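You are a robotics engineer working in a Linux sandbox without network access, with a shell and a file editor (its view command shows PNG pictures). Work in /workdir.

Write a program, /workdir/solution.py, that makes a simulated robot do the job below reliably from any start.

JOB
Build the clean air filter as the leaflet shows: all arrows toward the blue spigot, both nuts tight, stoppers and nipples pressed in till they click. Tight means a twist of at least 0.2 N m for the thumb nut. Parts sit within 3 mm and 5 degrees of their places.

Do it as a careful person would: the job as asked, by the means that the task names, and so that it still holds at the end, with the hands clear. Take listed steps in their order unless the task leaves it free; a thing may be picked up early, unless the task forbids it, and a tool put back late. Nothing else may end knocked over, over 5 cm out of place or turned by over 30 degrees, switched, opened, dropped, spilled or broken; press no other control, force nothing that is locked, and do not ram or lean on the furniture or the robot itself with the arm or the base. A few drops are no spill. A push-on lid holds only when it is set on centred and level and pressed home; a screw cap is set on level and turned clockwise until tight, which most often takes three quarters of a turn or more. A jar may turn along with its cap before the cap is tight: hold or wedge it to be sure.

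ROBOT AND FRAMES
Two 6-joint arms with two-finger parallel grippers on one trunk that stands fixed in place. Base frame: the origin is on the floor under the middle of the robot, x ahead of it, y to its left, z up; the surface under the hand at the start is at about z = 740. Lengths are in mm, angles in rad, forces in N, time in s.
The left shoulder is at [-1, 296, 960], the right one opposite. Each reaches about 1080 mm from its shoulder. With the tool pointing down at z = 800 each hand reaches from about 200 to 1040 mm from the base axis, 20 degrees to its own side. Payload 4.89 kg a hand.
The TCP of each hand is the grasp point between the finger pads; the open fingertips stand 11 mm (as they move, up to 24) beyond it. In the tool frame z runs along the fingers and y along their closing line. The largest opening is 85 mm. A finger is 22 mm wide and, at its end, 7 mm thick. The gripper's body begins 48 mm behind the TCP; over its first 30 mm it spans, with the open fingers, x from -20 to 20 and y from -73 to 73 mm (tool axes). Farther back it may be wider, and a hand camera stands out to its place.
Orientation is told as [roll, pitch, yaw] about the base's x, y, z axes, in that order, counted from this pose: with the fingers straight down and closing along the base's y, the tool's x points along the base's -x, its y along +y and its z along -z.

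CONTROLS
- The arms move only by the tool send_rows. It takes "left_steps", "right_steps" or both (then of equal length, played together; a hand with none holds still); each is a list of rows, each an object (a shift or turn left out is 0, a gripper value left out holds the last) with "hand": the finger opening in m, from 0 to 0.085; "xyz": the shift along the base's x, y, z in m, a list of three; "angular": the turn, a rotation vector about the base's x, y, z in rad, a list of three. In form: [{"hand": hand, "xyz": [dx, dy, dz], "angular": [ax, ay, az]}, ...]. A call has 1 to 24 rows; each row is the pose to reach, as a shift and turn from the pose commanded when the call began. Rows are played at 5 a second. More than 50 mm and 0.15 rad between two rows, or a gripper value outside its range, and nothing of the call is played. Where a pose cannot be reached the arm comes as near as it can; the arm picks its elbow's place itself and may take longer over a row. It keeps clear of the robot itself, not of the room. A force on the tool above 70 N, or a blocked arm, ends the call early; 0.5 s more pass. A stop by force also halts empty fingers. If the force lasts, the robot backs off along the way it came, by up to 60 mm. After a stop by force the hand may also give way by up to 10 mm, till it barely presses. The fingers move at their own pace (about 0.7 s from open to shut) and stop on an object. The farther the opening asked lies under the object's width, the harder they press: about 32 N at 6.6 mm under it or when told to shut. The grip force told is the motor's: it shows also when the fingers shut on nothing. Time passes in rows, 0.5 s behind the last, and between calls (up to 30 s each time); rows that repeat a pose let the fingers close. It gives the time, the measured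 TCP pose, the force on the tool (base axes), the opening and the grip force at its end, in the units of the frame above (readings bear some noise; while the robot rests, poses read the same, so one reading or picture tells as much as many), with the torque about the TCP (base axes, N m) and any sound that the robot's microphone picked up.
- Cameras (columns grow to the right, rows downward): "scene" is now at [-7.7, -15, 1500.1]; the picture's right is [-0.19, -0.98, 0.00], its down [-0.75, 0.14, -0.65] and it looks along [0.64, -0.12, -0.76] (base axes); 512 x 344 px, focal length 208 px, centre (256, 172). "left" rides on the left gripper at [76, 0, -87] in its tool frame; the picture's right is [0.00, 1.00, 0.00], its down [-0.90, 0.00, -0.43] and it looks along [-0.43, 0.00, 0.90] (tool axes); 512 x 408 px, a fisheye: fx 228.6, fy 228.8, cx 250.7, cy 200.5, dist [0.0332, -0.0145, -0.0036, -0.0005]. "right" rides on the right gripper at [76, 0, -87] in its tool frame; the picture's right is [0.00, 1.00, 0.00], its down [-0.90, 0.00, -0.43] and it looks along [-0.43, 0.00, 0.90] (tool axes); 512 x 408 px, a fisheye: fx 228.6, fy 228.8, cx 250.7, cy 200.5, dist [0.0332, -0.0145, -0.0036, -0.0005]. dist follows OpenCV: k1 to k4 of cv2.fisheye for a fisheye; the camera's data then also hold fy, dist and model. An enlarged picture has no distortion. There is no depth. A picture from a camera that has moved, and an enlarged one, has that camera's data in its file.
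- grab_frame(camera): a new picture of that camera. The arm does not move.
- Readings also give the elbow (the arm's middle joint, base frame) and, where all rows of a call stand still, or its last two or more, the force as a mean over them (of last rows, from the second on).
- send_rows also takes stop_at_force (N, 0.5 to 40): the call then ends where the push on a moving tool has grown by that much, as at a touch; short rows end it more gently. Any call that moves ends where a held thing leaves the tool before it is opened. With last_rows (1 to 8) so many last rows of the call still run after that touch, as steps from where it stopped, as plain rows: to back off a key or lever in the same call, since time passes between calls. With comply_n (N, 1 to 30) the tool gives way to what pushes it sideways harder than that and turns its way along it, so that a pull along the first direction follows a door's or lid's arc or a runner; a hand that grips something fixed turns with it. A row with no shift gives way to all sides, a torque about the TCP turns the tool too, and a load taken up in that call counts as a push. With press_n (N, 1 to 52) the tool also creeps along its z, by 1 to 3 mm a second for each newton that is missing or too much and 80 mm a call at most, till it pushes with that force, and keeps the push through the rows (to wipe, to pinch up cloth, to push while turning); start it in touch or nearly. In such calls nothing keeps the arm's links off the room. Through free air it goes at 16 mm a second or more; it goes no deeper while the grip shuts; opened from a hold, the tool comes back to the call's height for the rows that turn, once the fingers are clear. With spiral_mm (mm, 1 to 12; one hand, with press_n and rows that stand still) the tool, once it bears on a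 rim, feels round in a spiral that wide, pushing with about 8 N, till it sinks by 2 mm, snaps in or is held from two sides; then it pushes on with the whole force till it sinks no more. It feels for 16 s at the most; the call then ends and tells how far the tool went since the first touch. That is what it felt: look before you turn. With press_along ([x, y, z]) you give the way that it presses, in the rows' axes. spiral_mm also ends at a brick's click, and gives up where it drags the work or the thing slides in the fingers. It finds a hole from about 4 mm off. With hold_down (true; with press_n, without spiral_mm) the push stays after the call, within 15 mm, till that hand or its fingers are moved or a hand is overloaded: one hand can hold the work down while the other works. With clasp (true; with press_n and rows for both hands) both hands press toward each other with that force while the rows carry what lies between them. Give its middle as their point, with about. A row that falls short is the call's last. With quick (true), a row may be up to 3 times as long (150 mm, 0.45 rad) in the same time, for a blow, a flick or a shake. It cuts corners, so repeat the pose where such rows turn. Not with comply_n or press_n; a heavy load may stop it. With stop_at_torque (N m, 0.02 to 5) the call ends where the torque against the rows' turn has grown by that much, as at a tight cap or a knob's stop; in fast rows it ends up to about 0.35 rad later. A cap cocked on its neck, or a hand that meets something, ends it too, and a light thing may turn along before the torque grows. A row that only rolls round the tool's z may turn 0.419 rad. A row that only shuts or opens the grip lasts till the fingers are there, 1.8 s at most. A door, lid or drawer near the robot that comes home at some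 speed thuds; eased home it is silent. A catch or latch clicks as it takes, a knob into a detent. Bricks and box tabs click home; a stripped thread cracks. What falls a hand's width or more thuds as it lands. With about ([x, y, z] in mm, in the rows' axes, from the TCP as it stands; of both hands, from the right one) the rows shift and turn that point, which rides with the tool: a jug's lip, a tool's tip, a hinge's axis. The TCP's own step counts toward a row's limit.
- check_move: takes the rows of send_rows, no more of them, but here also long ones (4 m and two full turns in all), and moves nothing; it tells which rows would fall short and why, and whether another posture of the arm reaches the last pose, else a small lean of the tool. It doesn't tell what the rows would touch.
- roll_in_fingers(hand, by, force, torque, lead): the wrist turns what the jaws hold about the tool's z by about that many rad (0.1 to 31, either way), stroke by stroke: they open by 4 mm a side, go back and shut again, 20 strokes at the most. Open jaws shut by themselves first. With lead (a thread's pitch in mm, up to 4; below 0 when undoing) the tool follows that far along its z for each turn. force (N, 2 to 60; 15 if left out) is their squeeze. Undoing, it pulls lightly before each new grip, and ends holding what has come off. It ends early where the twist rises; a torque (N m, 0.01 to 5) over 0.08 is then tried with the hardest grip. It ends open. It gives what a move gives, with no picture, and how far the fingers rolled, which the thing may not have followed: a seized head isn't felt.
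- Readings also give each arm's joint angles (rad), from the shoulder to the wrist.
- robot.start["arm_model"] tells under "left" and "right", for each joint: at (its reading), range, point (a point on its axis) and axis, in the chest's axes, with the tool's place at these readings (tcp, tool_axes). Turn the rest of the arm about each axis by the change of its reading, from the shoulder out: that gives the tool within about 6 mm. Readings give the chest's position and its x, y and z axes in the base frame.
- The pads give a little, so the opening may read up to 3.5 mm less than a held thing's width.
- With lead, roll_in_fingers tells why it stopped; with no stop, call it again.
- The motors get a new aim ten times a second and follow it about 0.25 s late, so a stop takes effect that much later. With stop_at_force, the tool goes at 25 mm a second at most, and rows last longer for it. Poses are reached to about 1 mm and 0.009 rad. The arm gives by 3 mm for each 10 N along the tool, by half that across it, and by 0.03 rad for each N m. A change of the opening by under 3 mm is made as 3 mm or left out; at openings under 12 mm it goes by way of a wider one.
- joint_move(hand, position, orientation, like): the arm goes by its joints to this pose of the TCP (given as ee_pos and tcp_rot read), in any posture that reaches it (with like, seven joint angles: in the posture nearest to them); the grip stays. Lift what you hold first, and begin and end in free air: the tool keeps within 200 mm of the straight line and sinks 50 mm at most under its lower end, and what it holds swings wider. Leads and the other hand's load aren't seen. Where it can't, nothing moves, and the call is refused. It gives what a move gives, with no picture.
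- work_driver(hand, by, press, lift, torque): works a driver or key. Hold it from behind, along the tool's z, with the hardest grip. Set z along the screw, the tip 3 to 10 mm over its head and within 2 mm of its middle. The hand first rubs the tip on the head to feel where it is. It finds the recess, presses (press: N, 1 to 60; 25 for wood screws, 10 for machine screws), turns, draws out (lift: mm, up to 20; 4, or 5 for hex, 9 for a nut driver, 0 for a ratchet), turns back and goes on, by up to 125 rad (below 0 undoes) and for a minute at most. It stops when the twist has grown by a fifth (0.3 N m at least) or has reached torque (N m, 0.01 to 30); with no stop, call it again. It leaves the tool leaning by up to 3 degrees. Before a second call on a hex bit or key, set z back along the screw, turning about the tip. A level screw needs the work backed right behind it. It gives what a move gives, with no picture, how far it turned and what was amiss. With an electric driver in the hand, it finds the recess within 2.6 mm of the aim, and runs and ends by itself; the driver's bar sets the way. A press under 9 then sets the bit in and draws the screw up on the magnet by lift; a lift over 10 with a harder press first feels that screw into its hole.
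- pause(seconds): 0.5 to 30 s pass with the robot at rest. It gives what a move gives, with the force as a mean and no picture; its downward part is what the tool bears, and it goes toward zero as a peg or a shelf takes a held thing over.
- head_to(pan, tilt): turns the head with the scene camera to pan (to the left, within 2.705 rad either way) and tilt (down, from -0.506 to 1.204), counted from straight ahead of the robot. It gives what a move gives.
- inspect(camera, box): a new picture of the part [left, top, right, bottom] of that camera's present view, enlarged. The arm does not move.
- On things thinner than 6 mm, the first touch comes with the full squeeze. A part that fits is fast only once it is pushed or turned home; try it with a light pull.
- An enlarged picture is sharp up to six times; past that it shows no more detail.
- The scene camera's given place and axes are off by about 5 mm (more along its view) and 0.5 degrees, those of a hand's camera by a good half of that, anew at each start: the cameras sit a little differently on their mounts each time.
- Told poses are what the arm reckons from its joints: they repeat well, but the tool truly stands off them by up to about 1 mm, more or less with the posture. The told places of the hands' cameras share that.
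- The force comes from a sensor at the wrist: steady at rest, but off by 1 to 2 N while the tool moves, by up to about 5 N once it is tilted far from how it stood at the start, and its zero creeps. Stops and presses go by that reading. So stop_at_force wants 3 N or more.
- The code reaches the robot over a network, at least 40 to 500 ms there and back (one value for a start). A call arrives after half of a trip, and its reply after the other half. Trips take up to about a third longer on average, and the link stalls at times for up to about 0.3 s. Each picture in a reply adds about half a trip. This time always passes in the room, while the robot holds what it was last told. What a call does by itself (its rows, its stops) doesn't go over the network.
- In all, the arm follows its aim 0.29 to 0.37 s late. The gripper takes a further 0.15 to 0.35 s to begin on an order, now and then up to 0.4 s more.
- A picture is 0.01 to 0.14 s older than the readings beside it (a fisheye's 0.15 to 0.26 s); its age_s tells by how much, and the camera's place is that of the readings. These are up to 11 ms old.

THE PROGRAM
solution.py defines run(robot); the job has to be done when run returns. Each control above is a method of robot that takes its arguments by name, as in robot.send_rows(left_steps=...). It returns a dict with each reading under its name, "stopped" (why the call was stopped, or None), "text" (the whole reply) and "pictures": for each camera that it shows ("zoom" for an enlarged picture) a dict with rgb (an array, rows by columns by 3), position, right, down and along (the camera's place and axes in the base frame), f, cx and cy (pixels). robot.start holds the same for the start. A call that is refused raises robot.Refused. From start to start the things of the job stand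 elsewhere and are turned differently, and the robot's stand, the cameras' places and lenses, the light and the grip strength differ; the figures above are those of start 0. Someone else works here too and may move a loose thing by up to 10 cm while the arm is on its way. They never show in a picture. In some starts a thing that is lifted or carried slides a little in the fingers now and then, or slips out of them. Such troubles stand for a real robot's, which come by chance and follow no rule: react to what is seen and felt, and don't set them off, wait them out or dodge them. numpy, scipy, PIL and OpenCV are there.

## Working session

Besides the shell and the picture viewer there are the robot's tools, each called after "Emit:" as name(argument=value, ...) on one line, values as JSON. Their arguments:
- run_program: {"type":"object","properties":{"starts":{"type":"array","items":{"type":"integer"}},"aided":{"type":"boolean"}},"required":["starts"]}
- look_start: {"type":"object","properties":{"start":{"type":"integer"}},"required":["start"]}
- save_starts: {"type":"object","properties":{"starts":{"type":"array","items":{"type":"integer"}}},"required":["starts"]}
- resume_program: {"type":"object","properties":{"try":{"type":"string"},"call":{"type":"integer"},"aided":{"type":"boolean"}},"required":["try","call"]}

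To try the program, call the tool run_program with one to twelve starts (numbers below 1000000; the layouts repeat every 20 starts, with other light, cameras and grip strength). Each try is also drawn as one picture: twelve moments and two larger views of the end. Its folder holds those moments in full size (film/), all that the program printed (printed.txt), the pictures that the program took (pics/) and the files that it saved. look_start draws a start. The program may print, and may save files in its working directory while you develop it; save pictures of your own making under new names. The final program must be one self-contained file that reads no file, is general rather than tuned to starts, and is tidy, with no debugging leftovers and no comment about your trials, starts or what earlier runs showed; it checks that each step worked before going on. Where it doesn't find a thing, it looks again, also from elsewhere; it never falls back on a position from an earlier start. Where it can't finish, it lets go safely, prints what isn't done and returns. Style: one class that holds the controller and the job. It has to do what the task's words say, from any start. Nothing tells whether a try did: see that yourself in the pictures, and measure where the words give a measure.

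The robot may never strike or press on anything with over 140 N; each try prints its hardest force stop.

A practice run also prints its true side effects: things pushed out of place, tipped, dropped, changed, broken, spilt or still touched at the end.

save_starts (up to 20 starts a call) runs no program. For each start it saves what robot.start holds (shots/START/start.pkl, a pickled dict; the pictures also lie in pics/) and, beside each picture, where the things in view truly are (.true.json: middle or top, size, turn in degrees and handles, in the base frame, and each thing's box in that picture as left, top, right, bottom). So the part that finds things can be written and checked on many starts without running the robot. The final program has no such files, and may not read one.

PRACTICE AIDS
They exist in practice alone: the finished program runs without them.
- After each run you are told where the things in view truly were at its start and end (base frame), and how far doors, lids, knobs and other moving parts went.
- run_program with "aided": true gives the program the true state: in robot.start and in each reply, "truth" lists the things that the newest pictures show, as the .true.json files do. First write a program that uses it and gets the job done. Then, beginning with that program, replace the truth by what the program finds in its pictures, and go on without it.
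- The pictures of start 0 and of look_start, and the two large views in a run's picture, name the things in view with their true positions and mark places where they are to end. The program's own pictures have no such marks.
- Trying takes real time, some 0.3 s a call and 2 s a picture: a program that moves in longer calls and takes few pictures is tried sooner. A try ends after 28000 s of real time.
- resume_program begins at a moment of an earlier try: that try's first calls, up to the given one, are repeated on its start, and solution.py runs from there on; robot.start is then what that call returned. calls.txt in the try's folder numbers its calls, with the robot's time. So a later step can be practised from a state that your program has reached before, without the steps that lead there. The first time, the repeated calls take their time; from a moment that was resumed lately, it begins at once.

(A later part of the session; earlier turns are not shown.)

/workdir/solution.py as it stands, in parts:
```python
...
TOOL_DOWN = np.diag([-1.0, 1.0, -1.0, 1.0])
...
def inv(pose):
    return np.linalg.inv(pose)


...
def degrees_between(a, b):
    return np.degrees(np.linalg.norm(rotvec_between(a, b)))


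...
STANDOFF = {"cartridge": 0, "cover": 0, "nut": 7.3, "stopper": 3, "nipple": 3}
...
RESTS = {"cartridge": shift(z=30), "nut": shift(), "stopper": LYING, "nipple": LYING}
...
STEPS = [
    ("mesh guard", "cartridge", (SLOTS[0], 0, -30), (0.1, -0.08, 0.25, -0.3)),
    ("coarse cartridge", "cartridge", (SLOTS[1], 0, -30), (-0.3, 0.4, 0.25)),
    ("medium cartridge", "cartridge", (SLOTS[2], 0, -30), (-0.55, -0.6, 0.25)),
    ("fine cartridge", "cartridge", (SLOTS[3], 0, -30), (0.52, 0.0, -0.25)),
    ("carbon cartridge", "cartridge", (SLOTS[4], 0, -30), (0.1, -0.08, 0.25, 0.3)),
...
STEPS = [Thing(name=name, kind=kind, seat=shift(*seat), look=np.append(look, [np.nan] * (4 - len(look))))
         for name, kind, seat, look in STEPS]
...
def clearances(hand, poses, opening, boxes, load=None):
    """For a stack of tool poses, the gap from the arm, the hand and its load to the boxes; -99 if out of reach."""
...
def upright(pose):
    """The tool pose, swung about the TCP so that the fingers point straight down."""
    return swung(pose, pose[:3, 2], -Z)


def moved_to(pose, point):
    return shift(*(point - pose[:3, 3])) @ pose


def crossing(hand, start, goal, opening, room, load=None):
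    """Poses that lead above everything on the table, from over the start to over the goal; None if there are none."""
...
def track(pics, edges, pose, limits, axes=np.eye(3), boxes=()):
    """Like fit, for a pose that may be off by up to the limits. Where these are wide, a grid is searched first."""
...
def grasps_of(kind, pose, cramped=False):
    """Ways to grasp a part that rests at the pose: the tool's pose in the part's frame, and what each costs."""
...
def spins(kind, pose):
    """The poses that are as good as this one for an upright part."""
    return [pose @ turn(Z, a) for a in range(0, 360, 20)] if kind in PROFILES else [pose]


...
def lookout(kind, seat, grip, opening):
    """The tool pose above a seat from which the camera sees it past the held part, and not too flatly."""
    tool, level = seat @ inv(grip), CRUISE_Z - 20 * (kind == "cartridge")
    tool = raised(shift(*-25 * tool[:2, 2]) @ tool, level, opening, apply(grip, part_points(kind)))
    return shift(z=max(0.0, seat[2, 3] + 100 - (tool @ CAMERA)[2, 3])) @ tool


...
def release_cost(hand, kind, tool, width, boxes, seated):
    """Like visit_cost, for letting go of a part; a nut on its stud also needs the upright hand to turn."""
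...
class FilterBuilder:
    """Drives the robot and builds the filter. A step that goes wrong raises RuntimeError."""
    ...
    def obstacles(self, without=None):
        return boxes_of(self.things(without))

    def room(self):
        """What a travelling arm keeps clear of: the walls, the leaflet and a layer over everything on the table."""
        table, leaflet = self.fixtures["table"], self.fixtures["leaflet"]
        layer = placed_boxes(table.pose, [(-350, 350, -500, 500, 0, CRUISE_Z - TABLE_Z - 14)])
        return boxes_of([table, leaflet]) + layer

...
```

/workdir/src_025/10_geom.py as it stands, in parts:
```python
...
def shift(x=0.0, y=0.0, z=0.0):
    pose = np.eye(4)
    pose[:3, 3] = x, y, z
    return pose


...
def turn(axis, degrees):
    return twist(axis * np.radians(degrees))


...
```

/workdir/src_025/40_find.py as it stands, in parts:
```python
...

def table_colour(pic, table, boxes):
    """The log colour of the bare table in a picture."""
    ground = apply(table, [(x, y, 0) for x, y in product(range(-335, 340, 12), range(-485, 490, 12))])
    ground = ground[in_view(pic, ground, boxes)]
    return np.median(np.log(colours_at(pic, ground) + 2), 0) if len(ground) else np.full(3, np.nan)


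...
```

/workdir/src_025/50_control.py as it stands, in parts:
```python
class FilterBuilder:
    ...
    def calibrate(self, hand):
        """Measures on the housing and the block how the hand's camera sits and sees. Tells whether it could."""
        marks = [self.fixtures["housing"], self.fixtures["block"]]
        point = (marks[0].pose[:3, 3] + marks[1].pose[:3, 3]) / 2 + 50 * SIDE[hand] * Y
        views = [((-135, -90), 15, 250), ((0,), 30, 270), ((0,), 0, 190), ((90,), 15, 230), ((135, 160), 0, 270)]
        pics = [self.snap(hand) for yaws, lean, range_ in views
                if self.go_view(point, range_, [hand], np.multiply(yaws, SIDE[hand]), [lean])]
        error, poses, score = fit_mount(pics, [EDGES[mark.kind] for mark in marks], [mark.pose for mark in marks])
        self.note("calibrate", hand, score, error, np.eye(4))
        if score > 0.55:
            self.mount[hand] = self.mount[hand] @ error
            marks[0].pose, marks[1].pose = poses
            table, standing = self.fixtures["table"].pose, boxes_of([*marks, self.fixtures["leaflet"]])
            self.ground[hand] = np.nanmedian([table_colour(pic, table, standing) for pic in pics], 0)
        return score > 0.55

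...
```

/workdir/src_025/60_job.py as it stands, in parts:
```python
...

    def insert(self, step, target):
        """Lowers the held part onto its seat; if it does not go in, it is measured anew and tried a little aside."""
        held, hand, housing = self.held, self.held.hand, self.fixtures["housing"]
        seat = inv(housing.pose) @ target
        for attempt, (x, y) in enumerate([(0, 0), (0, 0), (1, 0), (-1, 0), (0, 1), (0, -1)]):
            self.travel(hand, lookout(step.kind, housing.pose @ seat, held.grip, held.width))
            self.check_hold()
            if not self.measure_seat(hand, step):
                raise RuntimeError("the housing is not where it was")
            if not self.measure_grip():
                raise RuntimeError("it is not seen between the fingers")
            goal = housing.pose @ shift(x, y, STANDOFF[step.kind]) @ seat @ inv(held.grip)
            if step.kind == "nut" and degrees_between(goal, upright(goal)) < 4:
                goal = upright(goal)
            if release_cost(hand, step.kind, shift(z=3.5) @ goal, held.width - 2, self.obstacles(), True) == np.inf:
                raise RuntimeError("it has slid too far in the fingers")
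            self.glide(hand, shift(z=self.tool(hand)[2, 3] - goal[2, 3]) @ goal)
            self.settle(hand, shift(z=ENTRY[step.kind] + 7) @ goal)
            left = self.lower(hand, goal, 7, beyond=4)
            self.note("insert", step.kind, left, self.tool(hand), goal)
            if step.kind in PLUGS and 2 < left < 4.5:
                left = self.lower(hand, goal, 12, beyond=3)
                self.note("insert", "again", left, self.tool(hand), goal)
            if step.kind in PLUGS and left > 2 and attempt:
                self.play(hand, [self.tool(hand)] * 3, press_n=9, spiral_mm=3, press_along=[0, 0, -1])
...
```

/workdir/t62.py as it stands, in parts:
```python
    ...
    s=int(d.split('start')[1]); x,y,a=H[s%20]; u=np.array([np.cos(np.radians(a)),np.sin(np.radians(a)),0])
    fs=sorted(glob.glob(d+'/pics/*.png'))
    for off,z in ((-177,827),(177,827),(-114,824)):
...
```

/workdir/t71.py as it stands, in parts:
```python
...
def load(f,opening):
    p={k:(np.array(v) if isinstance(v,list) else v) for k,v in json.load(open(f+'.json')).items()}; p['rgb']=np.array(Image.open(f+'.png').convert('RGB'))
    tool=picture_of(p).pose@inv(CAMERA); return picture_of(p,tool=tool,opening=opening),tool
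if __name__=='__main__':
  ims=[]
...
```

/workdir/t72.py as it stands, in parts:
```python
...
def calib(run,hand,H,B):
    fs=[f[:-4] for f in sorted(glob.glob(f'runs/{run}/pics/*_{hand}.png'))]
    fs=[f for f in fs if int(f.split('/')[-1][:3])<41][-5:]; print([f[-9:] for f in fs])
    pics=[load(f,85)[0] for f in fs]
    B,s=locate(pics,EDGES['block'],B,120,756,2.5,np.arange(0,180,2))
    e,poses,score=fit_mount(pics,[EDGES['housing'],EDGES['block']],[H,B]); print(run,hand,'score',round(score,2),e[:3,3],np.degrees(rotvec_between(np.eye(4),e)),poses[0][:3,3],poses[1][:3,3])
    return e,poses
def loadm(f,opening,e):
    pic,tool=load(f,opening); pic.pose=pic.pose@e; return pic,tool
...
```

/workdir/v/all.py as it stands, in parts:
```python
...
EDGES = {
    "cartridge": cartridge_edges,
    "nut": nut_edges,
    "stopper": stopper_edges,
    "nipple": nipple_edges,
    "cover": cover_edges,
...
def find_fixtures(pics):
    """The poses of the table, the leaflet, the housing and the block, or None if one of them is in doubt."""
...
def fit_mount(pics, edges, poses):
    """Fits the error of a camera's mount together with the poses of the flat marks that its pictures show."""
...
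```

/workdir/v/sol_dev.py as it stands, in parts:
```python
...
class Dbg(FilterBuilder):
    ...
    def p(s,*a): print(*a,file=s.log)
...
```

View /workdir/v/a.png

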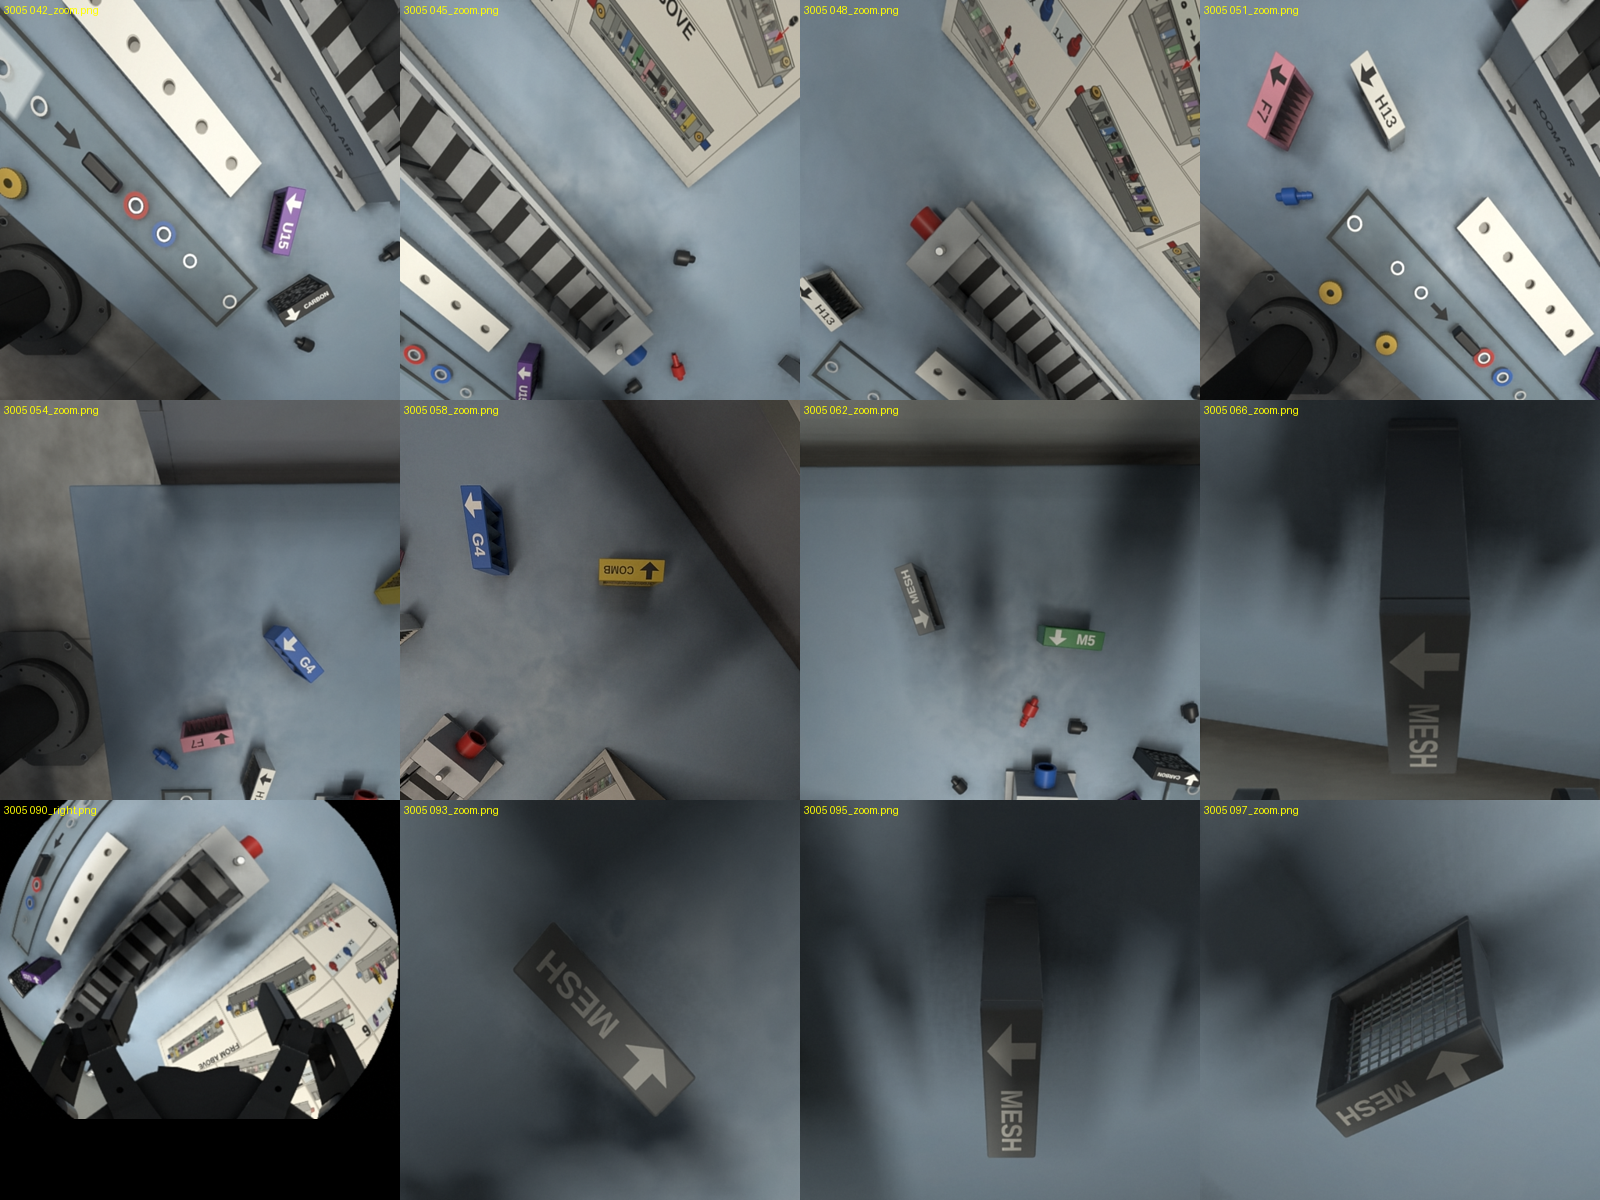

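```bash
cd /workdir; nproc; cat > t74.py <<'E'
from t71 import *
from multiprocessing import Pool
import os,re,sys
def sets(run):
    fs=sorted(f[:-4] for f in glob.glob(run+'/pics/*.png') if not os.path.basename(f).startswith('000'))
    fs=fs[:fs.index(next(f for f in fs if 'zoom' in f))]
    i=next(i for i in range(4,len(fs)) if fs[i].endswith('left') and fs[i+1].endswith('left'))
    L=[f for f in fs[i:i+5] if f.endswith('left')]; Rr=[f for f in fs[i+len(L):i+len(L)+5] if f.endswith('right')]
    return fs[:i],L,Rr
def one(run):
    cv2.setNumThreads(1)
    a,L,Rr=sets(run); fx=find_fixtures([load(f,85)[0] for f in a])
    if fx is None: return run,None
    pickle.dump(fx,open(run+'/fx.pkl','wb'))
    poses=[fx['housing'],fx['block']]; out=[]
    for fs in (L,Rr):
        t=time.process_time(); e,poses,score=fit_mount([load(f,85)[0] for f in fs],[EDGES['housing'],EDGES['block']],poses); out.append((round(score,2),e[:3,3].round(1),round(time.process_time()-t,1)))
    return run,out
if __name__=='__main__':
    runs=sorted(glob.glob('runs/02[1235]_*'))
    with Pool(os.cpu_count()) as p:
        for run,o in p.imap(one,runs): print(run[5:],o and ' | '.join(f'{s} {e} {t}s' for s,e,t in o),flush=True)
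E
export OMP_NUM_THREADS=1 OPENBLAS_NUM_THREADS=1; time timeout 400 python t74.py
```

```text
2
021_start1000 0.87 [-3.3  0.  -4.5] 0.6s | 0.9 [ 0.2  0.4 -2. ] 0.6s
021_start1001 0.88 [ 1.5 -1.   2.8] 0.6s | 0.89 [-3.5 -3.5  3.6] 0.6s
021_start1002 0.88 [ 1.1  0.5 -3. ] 0.6s | 0.89 [ 0.7  1.2 -4.3] 0.9s
021_start1003 0.9 [-0.6 -0.2  5.7] 0.6s | 0.91 [-1.4 -1.2  6.1] 0.7s
021_start1004 0.91 [-0.7 -3.5  3.2] 0.5s | 0.91 [ 0.4 -0.4  5.7] 0.7s
021_start1005 0.91 [-0.6  0.8 -0.2] 0.9s | 0.92 [-1.9 -4.1  8.3] 0.9s
021_start1006 0.91 [ 0.4  0.4 -0.9] 0.6s | 0.9 [ 3.1 -2.2  1.8] 0.6s
021_start1007 0.92 [ 1.   1.  -2.8] 0.6s | 0.91 [-0.3 -0.1 -5. ] 0.9s
021_start1008 0.9 [ 2.8 -0.3 -1. ] 0.6s | 0.9 [-1.6 -1.6  4.3] 0.5s
021_start1009 0.91 [ 1.1 -1.7  3.2] 0.9s | 0.9 [-0.5 -3.7  1.3] 0.9s
021_start1010 0.91 [ 2.4 -1.5  3.2] 0.6s | 0.9 [-1.   1.4 -0.9] 0.6s
021_start1011 0.9 [-0.9 -3.2  4.5] 0.9s | 0.9 [-1.   0.8 -1.2] 0.8s
022_start1012 0.89 [ 1.4 -0.1  6.9] 0.9s | 0.89 [ 2.9  3.4 -0.7] 0.9s
022_start1013 0.89 [ 2.9  0.8 -0.3] 0.8s | 0.91 [-0.4 -1.2  3.6] 0.9s
022_start1014 0.91 [-1.7  0.  -4.5] 0.9s | 0.89 [ 0.6 -2.8 -0.8] 0.9s
022_start1015 0.89 [ 1.3 -0.9  3.1] 0.6s | 0.91 [-0.2  0.9 -3.6] 0.6s
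022_start1016 0.89 [ 0.5 -3.8 -8.8] 0.9s | 0.91 [-0.9 -1.8  3.4] 0.9s
022_start1017 0.88 [-0.3 -1.9 -0.3] 0.6s | 0.89 [ 0.2 -2.5 -1. ] 0.9s
022_start1018 0.91 [0.6 0.2 6.7] 0.6s | 0.91 [-2.8 -0.   6.1] 0.6s
022_start1019 0.91 [ 0.1 -0.3  5.6] 0.6s | 0.9 [-0.3  2.2  0.4] 0.7s
022_start1129 0.92 [ 0.7 -3.  -4.6] 0.6s | 0.89 [2.4 0.6 3.1] 0.6s
022_start1244 0.91 [-0.1  2.8  5.9] 0.8s | 0.91 [ 0.8 -1.1  0.6] 0.8s
022_start1367 0.91 [1.4 0.2 0.5] 0.5s | 0.92 [ 2.6 -1.3  2.8] 0.6s
022_start1471 0.88 [ 2.3 -0.8  3.8] 0.9s | 0.92 [ 3.9  1.6 -1.8] 0.8s
023_start102952 0.91 [ 1.3 -0.3 -5.1] 0.6s | 0.91 [2.6 1.5 3. ] 0.6s
023_start11333 0.9 [2.3 1.2 8.5] 0.6s | 0.91 [ 2.7 -0.1 -2.6] 0.6s
023_start124574 0.91 [-0.3  1.3  3.4] 0.6s | 0.92 [-0.9  0.8 -0.4] 0.6s
023_start13595 0.92 [-0.4  0.8  4.8] 0.5s | 0.92 [ 0.1 -0.9  1.2] 0.5s
023_start20480 0.91 [-1.2  1.7 -4. ] 0.5s | 0.91 [ 1.6  0.3 -0.1] 0.6s
023_start31761 0.91 [ 1.3  0.4 -1.5] 0.6s | 0.92 [ 1.5 -0.8 -0.3] 0.6s
023_start4702 0.89 [-0.9 -2.   4.4] 0.6s | 0.91 [ 1.9 -0.3 -4.2] 0.6s
023_start58123 0.92 [-1.6 -2.3  0.4] 0.6s | 0.92 [-0.5 -4.4 -0.3] 0.6s
023_start6645 0.91 [-0.1  3.3  5.9] 0.6s | 0.91 [-1.   3.1  5.1] 0.6s
023_start77706 0.9 [-2.7 -0.1 -3.1] 1.0s | 0.92 [-0.1 -0.8  1.4] 0.8s
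023_start8128 0.91 [ 0.7  1.7 -0.7] 0.7s | 0.92 [ 1.4 -3.4  3.6] 0.6s
023_start91230 0.91 [-1.3  1.1  2.9] 0.8s | 0.91 [-0.9  0.2 -6. ] 0.9s
025_start3000 0.91 [-0.1  1.   4.2] 0.6s | 0.91 [-1.8 -0.2  3.1] 0.8s
025_start3001 0.91 [ 4.3 -2.1 -1.3] 0.8s | 0.91 [1.3 3.4 1.3] 0.8s
025_start3002 0.9 [-0.4 -5.2  1.6] 0.9s | 0.92 [ 3.1 -0.5 -3.5] 0.9s
025_start3003 0.89 [ 3.2 -0.7 -1.9] 0.6s | 0.89 [-0.2 -1.   5.1] 0.6s
025_start3004 0.89 [-0.6 -0.7  2.4] 0.9s | 0.89 [-1.3 -3.2 -2.9] 0.9s
025_start3005 0.75 [1.1 0.6 1.1] 0.6s | 0.74 [ 5.  -1.1  2. ] 0.8s
025_start3006 0.91 [-2.7  0.7 -0.6] 0.8s | 0.92 [-2.1  0.1 -0.1] 0.8s
025_start3007 0.9 [ 1.3 -0.2  3.5] 0.9s | 0.9 [-1.8  0.3  3. ] 0.9s
025_start3008 0.9 [0.1 2.3 0.7] 0.8s | 0.87 [-2.7 -0.4  1.6] 0.8s
025_start3009 0.91 [-0.3 -1.4 -6.3] 0.9s | 0.9 [ 2.1 -0.2  4.4] 0.9s
025_start3010 0.91 [ 2.9 -2.1 -7.1] 0.8s | 0.91 [3.  2.  2.4] 0.8s
025_start3011 0.88 [ 1.6 -1.8 -1.9] 0.9s | 0.9 [-3.5  1.6 -4.5] 0.8s
real	1m40.101s
user	3m12.144s
sys	0m3.433s
```

```bash
cd /workdir; python - <<'E'
def sub(f,a,b):
    s=open(f).read(); assert s.count(a)==1,(f,a); open(f,'w').write(s.replace(a,b))
sub('src/40_find.py','''def table_colour(pic, table, boxes):
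''','''def best_mount(pics, edges, poses):
    """Like fit_mount, but begun anew from beside the marks while that pays: a fit may settle on a parallel edge."""
    best = fit_mount(pics, edges, poses)
    for _ in range(3):
        starts = [[hop @ pose for pose in best[1]] for hop in (shift(x, y) for x, y in product((-4, 0, 4), repeat=2))]
        last, best = best, max([best] + [fit_mount(pics, edges, start) for start in starts], key=lambda found: found[2])
        if best[2] < last[2] + 0.02:
            break
    return best


def table_colour(pic, table, boxes):
''')
sub('src/50_control.py','error, poses, score = fit_mount(pics,','error, poses, score = best_mount(pics,')
E
grep -n "def shift" -A6 src/10_geom.py
cat > t75.py <<'E'
from t74 import *
def one(job):
    run,seed=job; cv2.setNumThreads(1)
    a,L,Rr=sets(run); fx=pickle.load(open(run+'/fx.pkl','rb')); rng=np.random.default_rng(seed)
    poses=[fx['housing'],fx['block']]
    if seed: 
        d=rng.normal(0,3,2); poses=[shift(*(d+rng.normal(0,1.5,2)))@p@turn(Z,rng.normal(0,.4)) for p in poses]
    out=[]
    for fs in (L,Rr)[:2-bool(seed)]:
        pics=[load(f,85)[0] for f in fs]; E=[EDGES['housing'],EDGES['block']]
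        s0=fit_mount(pics,E,poses)[2]
        t=time.process_time(); e,poses,score=best_mount(pics,E,poses); out.append((f'{s0:.2f}>{score:.2f}',e[:3,3].round(1),round(time.process_time()-t,1)))
    return f'{run[5:]} {seed}',out
if __name__=='__main__':
    jobs=[('runs/025_start3005',k) for k in range(5)]+[(r,k+11) for k,r in enumerate(sorted(glob.glob('runs/02[15]_*')))]
    with Pool(2) as p:
        for run,o in p.imap(one,jobs): print(run,' | '.join(f'{s} {e} {t}s' for s,e,t in o),flush=True)
E
export OMP_NUM_THREADS=1 OPENBLAS_NUM_THREADS=1; time timeout 400 python t75.py
```

```text
26:def shift(x=0.0, y=0.0, z=0.0):
27-    pose = np.eye(4)
28-    pose[:3, 3] = x, y, z
29-    return pose
30-
31-
32-def twist(rotvec):
025_start3005 0 0.75>0.90 [1.  0.7 1.1] 13.7s | 0.91>0.91 [-0.8  1.4  3.9] 4.7s
025_start3005 1 0.90>0.90 [1.  0.7 1.1] 4.3s
025_start3005 2 0.72>0.90 [1.  0.7 1.1] 8.6s
025_start3005 3 0.90>0.90 [1.  0.7 1.1] 5.6s
025_start3005 4 0.90>0.90 [1.  0.7 1.1] 4.6s
021_start1000 11 0.87>0.87 [-3.3  0.  -4.5] 4.4s
021_start1001 12 0.88>0.88 [ 1.6 -1.   2.8] 4.6s
021_start1002 13 0.88>0.88 [ 1.1  0.5 -3. ] 4.7s
021_start1003 14 0.90>0.90 [-0.6 -0.2  5.6] 4.5s
021_start1004 15 0.91>0.91 [-0.7 -3.5  3.2] 6.6s
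021_start1005 16 0.91>0.91 [-0.6  0.8 -0.2] 4.6s
021_start1006 17 0.91>0.91 [ 0.4  0.4 -1. ] 6.3s
021_start1007 18 0.92>0.92 [ 1.   1.  -2.9] 4.9s
021_start1008 19 0.90>0.90 [ 2.8 -0.3 -1. ] 6.9s
021_start1009 20 0.91>0.91 [ 1.1 -1.7  3.1] 4.5s
021_start1010 21 0.91>0.91 [ 2.5 -1.5  3.1] 4.5s
021_start1011 22 0.75>0.90 [-0.9 -3.2  4.3] 13.6s
025_start3000 23 0.91>0.92 [-0.1  1.   4.1] 4.5s
025_start3001 24 0.91>0.91 [ 4.3 -2.1 -1.4] 4.4s
025_start3002 25 0.90>0.90 [-0.4 -5.2  1.6] 4.8s
025_start3003 26 0.89>0.89 [ 3.2 -0.7 -2. ] 7.1s
025_start3004 27 0.89>0.89 [-0.5 -0.7  2.4] 4.6s
025_start3005 28 0.75>0.90 [1.  0.7 1.1] 12.7s
025_start3006 29 0.91>0.91 [-2.7  0.7 -0.7] 4.3s
025_start3007 30 0.90>0.90 [ 1.3 -0.2  3.4] 4.4s
025_start3008 31 0.90>0.90 [0.2 2.3 0.7] 5.5s
025_start3009 32 0.91>0.91 [-0.3 -1.4 -6.3] 6.7s
025_start3010 33 0.91>0.92 [ 2.9 -2.1 -7.2] 5.2s
025_start3011 34 0.88>0.88 [ 1.6 -1.8 -1.9] 4.4s
real	1m43.273s
user	3m21.495s
sys	0m0.302s
```

```bash
cd /workdir; python - <<'E'
def sub(f,a,b):
    s=open(f).read(); assert s.count(a)==1,(f,a); open(f,'w').write(s.replace(a,b))
sub('src/60_job.py','''    def insert(self, step, target):
''','''    def goal_for(self, step, seat):
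        """The tool pose that stands the held part on a seat, which is given in the housing's frame."""
        goal = self.fixtures["housing"].pose @ shift(z=STANDOFF[step.kind]) @ seat @ inv(self.held.grip)
        return upright(goal) if step.kind == "nut" and degrees_between(goal, upright(goal)) < 4 else goal

    def roomy_seat(self, step, seat):
        """The seat, spun if need be so that the hand has room there with the part as it now sits in the fingers."""
        def cost(spun, above):
            goal = shift(z=above) @ self.goal_for(step, spun)
            return release_cost(self.held.hand, step.kind, goal, self.held.width - 2, self.obstacles(), True)

        if cost(seat, 3.5) == np.inf:
            seat = min(spins(step.kind, seat), key=lambda spun: (cost(spun, 0), cost(spun, 3.5)))
        if cost(seat, 3.5) == np.inf:
            raise RuntimeError("it has slid too far in the fingers")
        return seat

    def insert(self, step, target):
''')
sub('src/60_job.py','''            goal = housing.pose @ shift(x, y, STANDOFF[step.kind]) @ seat @ inv(held.grip)
            if step.kind == "nut" and degrees_between(goal, upright(goal)) < 4:
                goal = upright(goal)
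            if release_cost(hand, step.kind, shift(z=3.5) @ goal, held.width - 2, self.obstacles(), True) == np.inf:
                raise RuntimeError("it has slid too far in the fingers")
''','''            measured, seat = seat, self.roomy_seat(step, seat)
            if seat is not measured:
                continue
            goal = self.goal_for(step, shift(x, y) @ seat)
''')
E
awk 'length>120{print FILENAME": "FNR}' src/*.py
cat > t76.py <<'E'
from t72 import *
e,poses=calib('025_start3007','right',shift(700,-80,808)@turn(Z,-90),(591,-76))
tab=shift(*TAB[7],740); lf=LF[7]; H=shift(700,-80,808)@turn(Z,-90)
b=FilterBuilder(Thing(start={}))
b.fixtures={t.kind:t for t in [Thing(kind='table',pose=tab),Thing(kind='leaflet',pose=tab@shift(lf[0],lf[1],4)@turn(Z,lf[2])@turn(Y,29)),Thing(kind='block',pose=poses[1]),Thing(kind='housing',pose=H)]}
b.fitted=[Thing(kind=s.kind,pose=H@s.seat) for s in STEPS[:14]]; st=STEPS[14]; seat=H@st.seat
for n in (608,639,673,705):
    pic,tool=loadm(f'runs/025_start3007/pics/{n:03d}_zoom',14,e)
    rest=shift(0,0,740)@RESTS['nipple']; sight=(tool@turn(Y,-35))[:3,:3]
    for g in grasps_of('nipple',rest):
        if g.width==16 and g.opening==30 and (tool@inv(g.pose))[2,2]>0.9995 and abs(g.cost-3.67)<.1:
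            pose=tool@inv(g.pose); f,s=track([pic],EDGES['nipple'],pose,(6,4.5,1.5,4,12,4),sight)
            tgt=moved_to(upright(pose@TOOL_DOWN)@inv(TOOL_DOWN),seat[:3,3])
            b.held=Thing(hand='right',grip=inv(tool)@f,width=14.5,part=Thing(kind='nipple')); s0=inv(H)@tgt
            t=time.time(); s1=b.roomy_seat(st,s0); goal=b.goal_for(st,s1)
            lk=lookout('nipple',H@s1,b.held.grip,14.5)
            print(n,s1 is s0,round(degrees_between(s0,s1)),(H@s1)[:3,3],clearances('right',goal[None],20,b.obstacles()),b.roomy_seat(st,s1) is s1,crossing('right',tool,lk,14.5,b.room(),b.load('right')) is not None,round(time.time()-t,2))
E
python t76.py; ./build.sh final; grep -c "self.note" solution.py; cp solution.py final_026.py; rm -rf src_026; cp -r src src_026
```

```text
['028_right', '030_right', '033_right', '036_right', '038_right']
025_start3007 right score 0.9 [-1.77  0.27  3.03] [ 0.13 -0.34 -0.07] [700.97 -79.83 808.02] [593.21 -79.86 756.04]
608 False 20 [ 700. -118.  817.] [0.83] True True 0.2
639 False 20 [ 700. -118.  817.] [1.64] True True 0.2
673 False 20 [ 700. -118.  817.] [1.18] True True 0.21
705 False 20 [ 700. -118.  817.] [0.54] True True 0.22
1928 solution.py
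0
```

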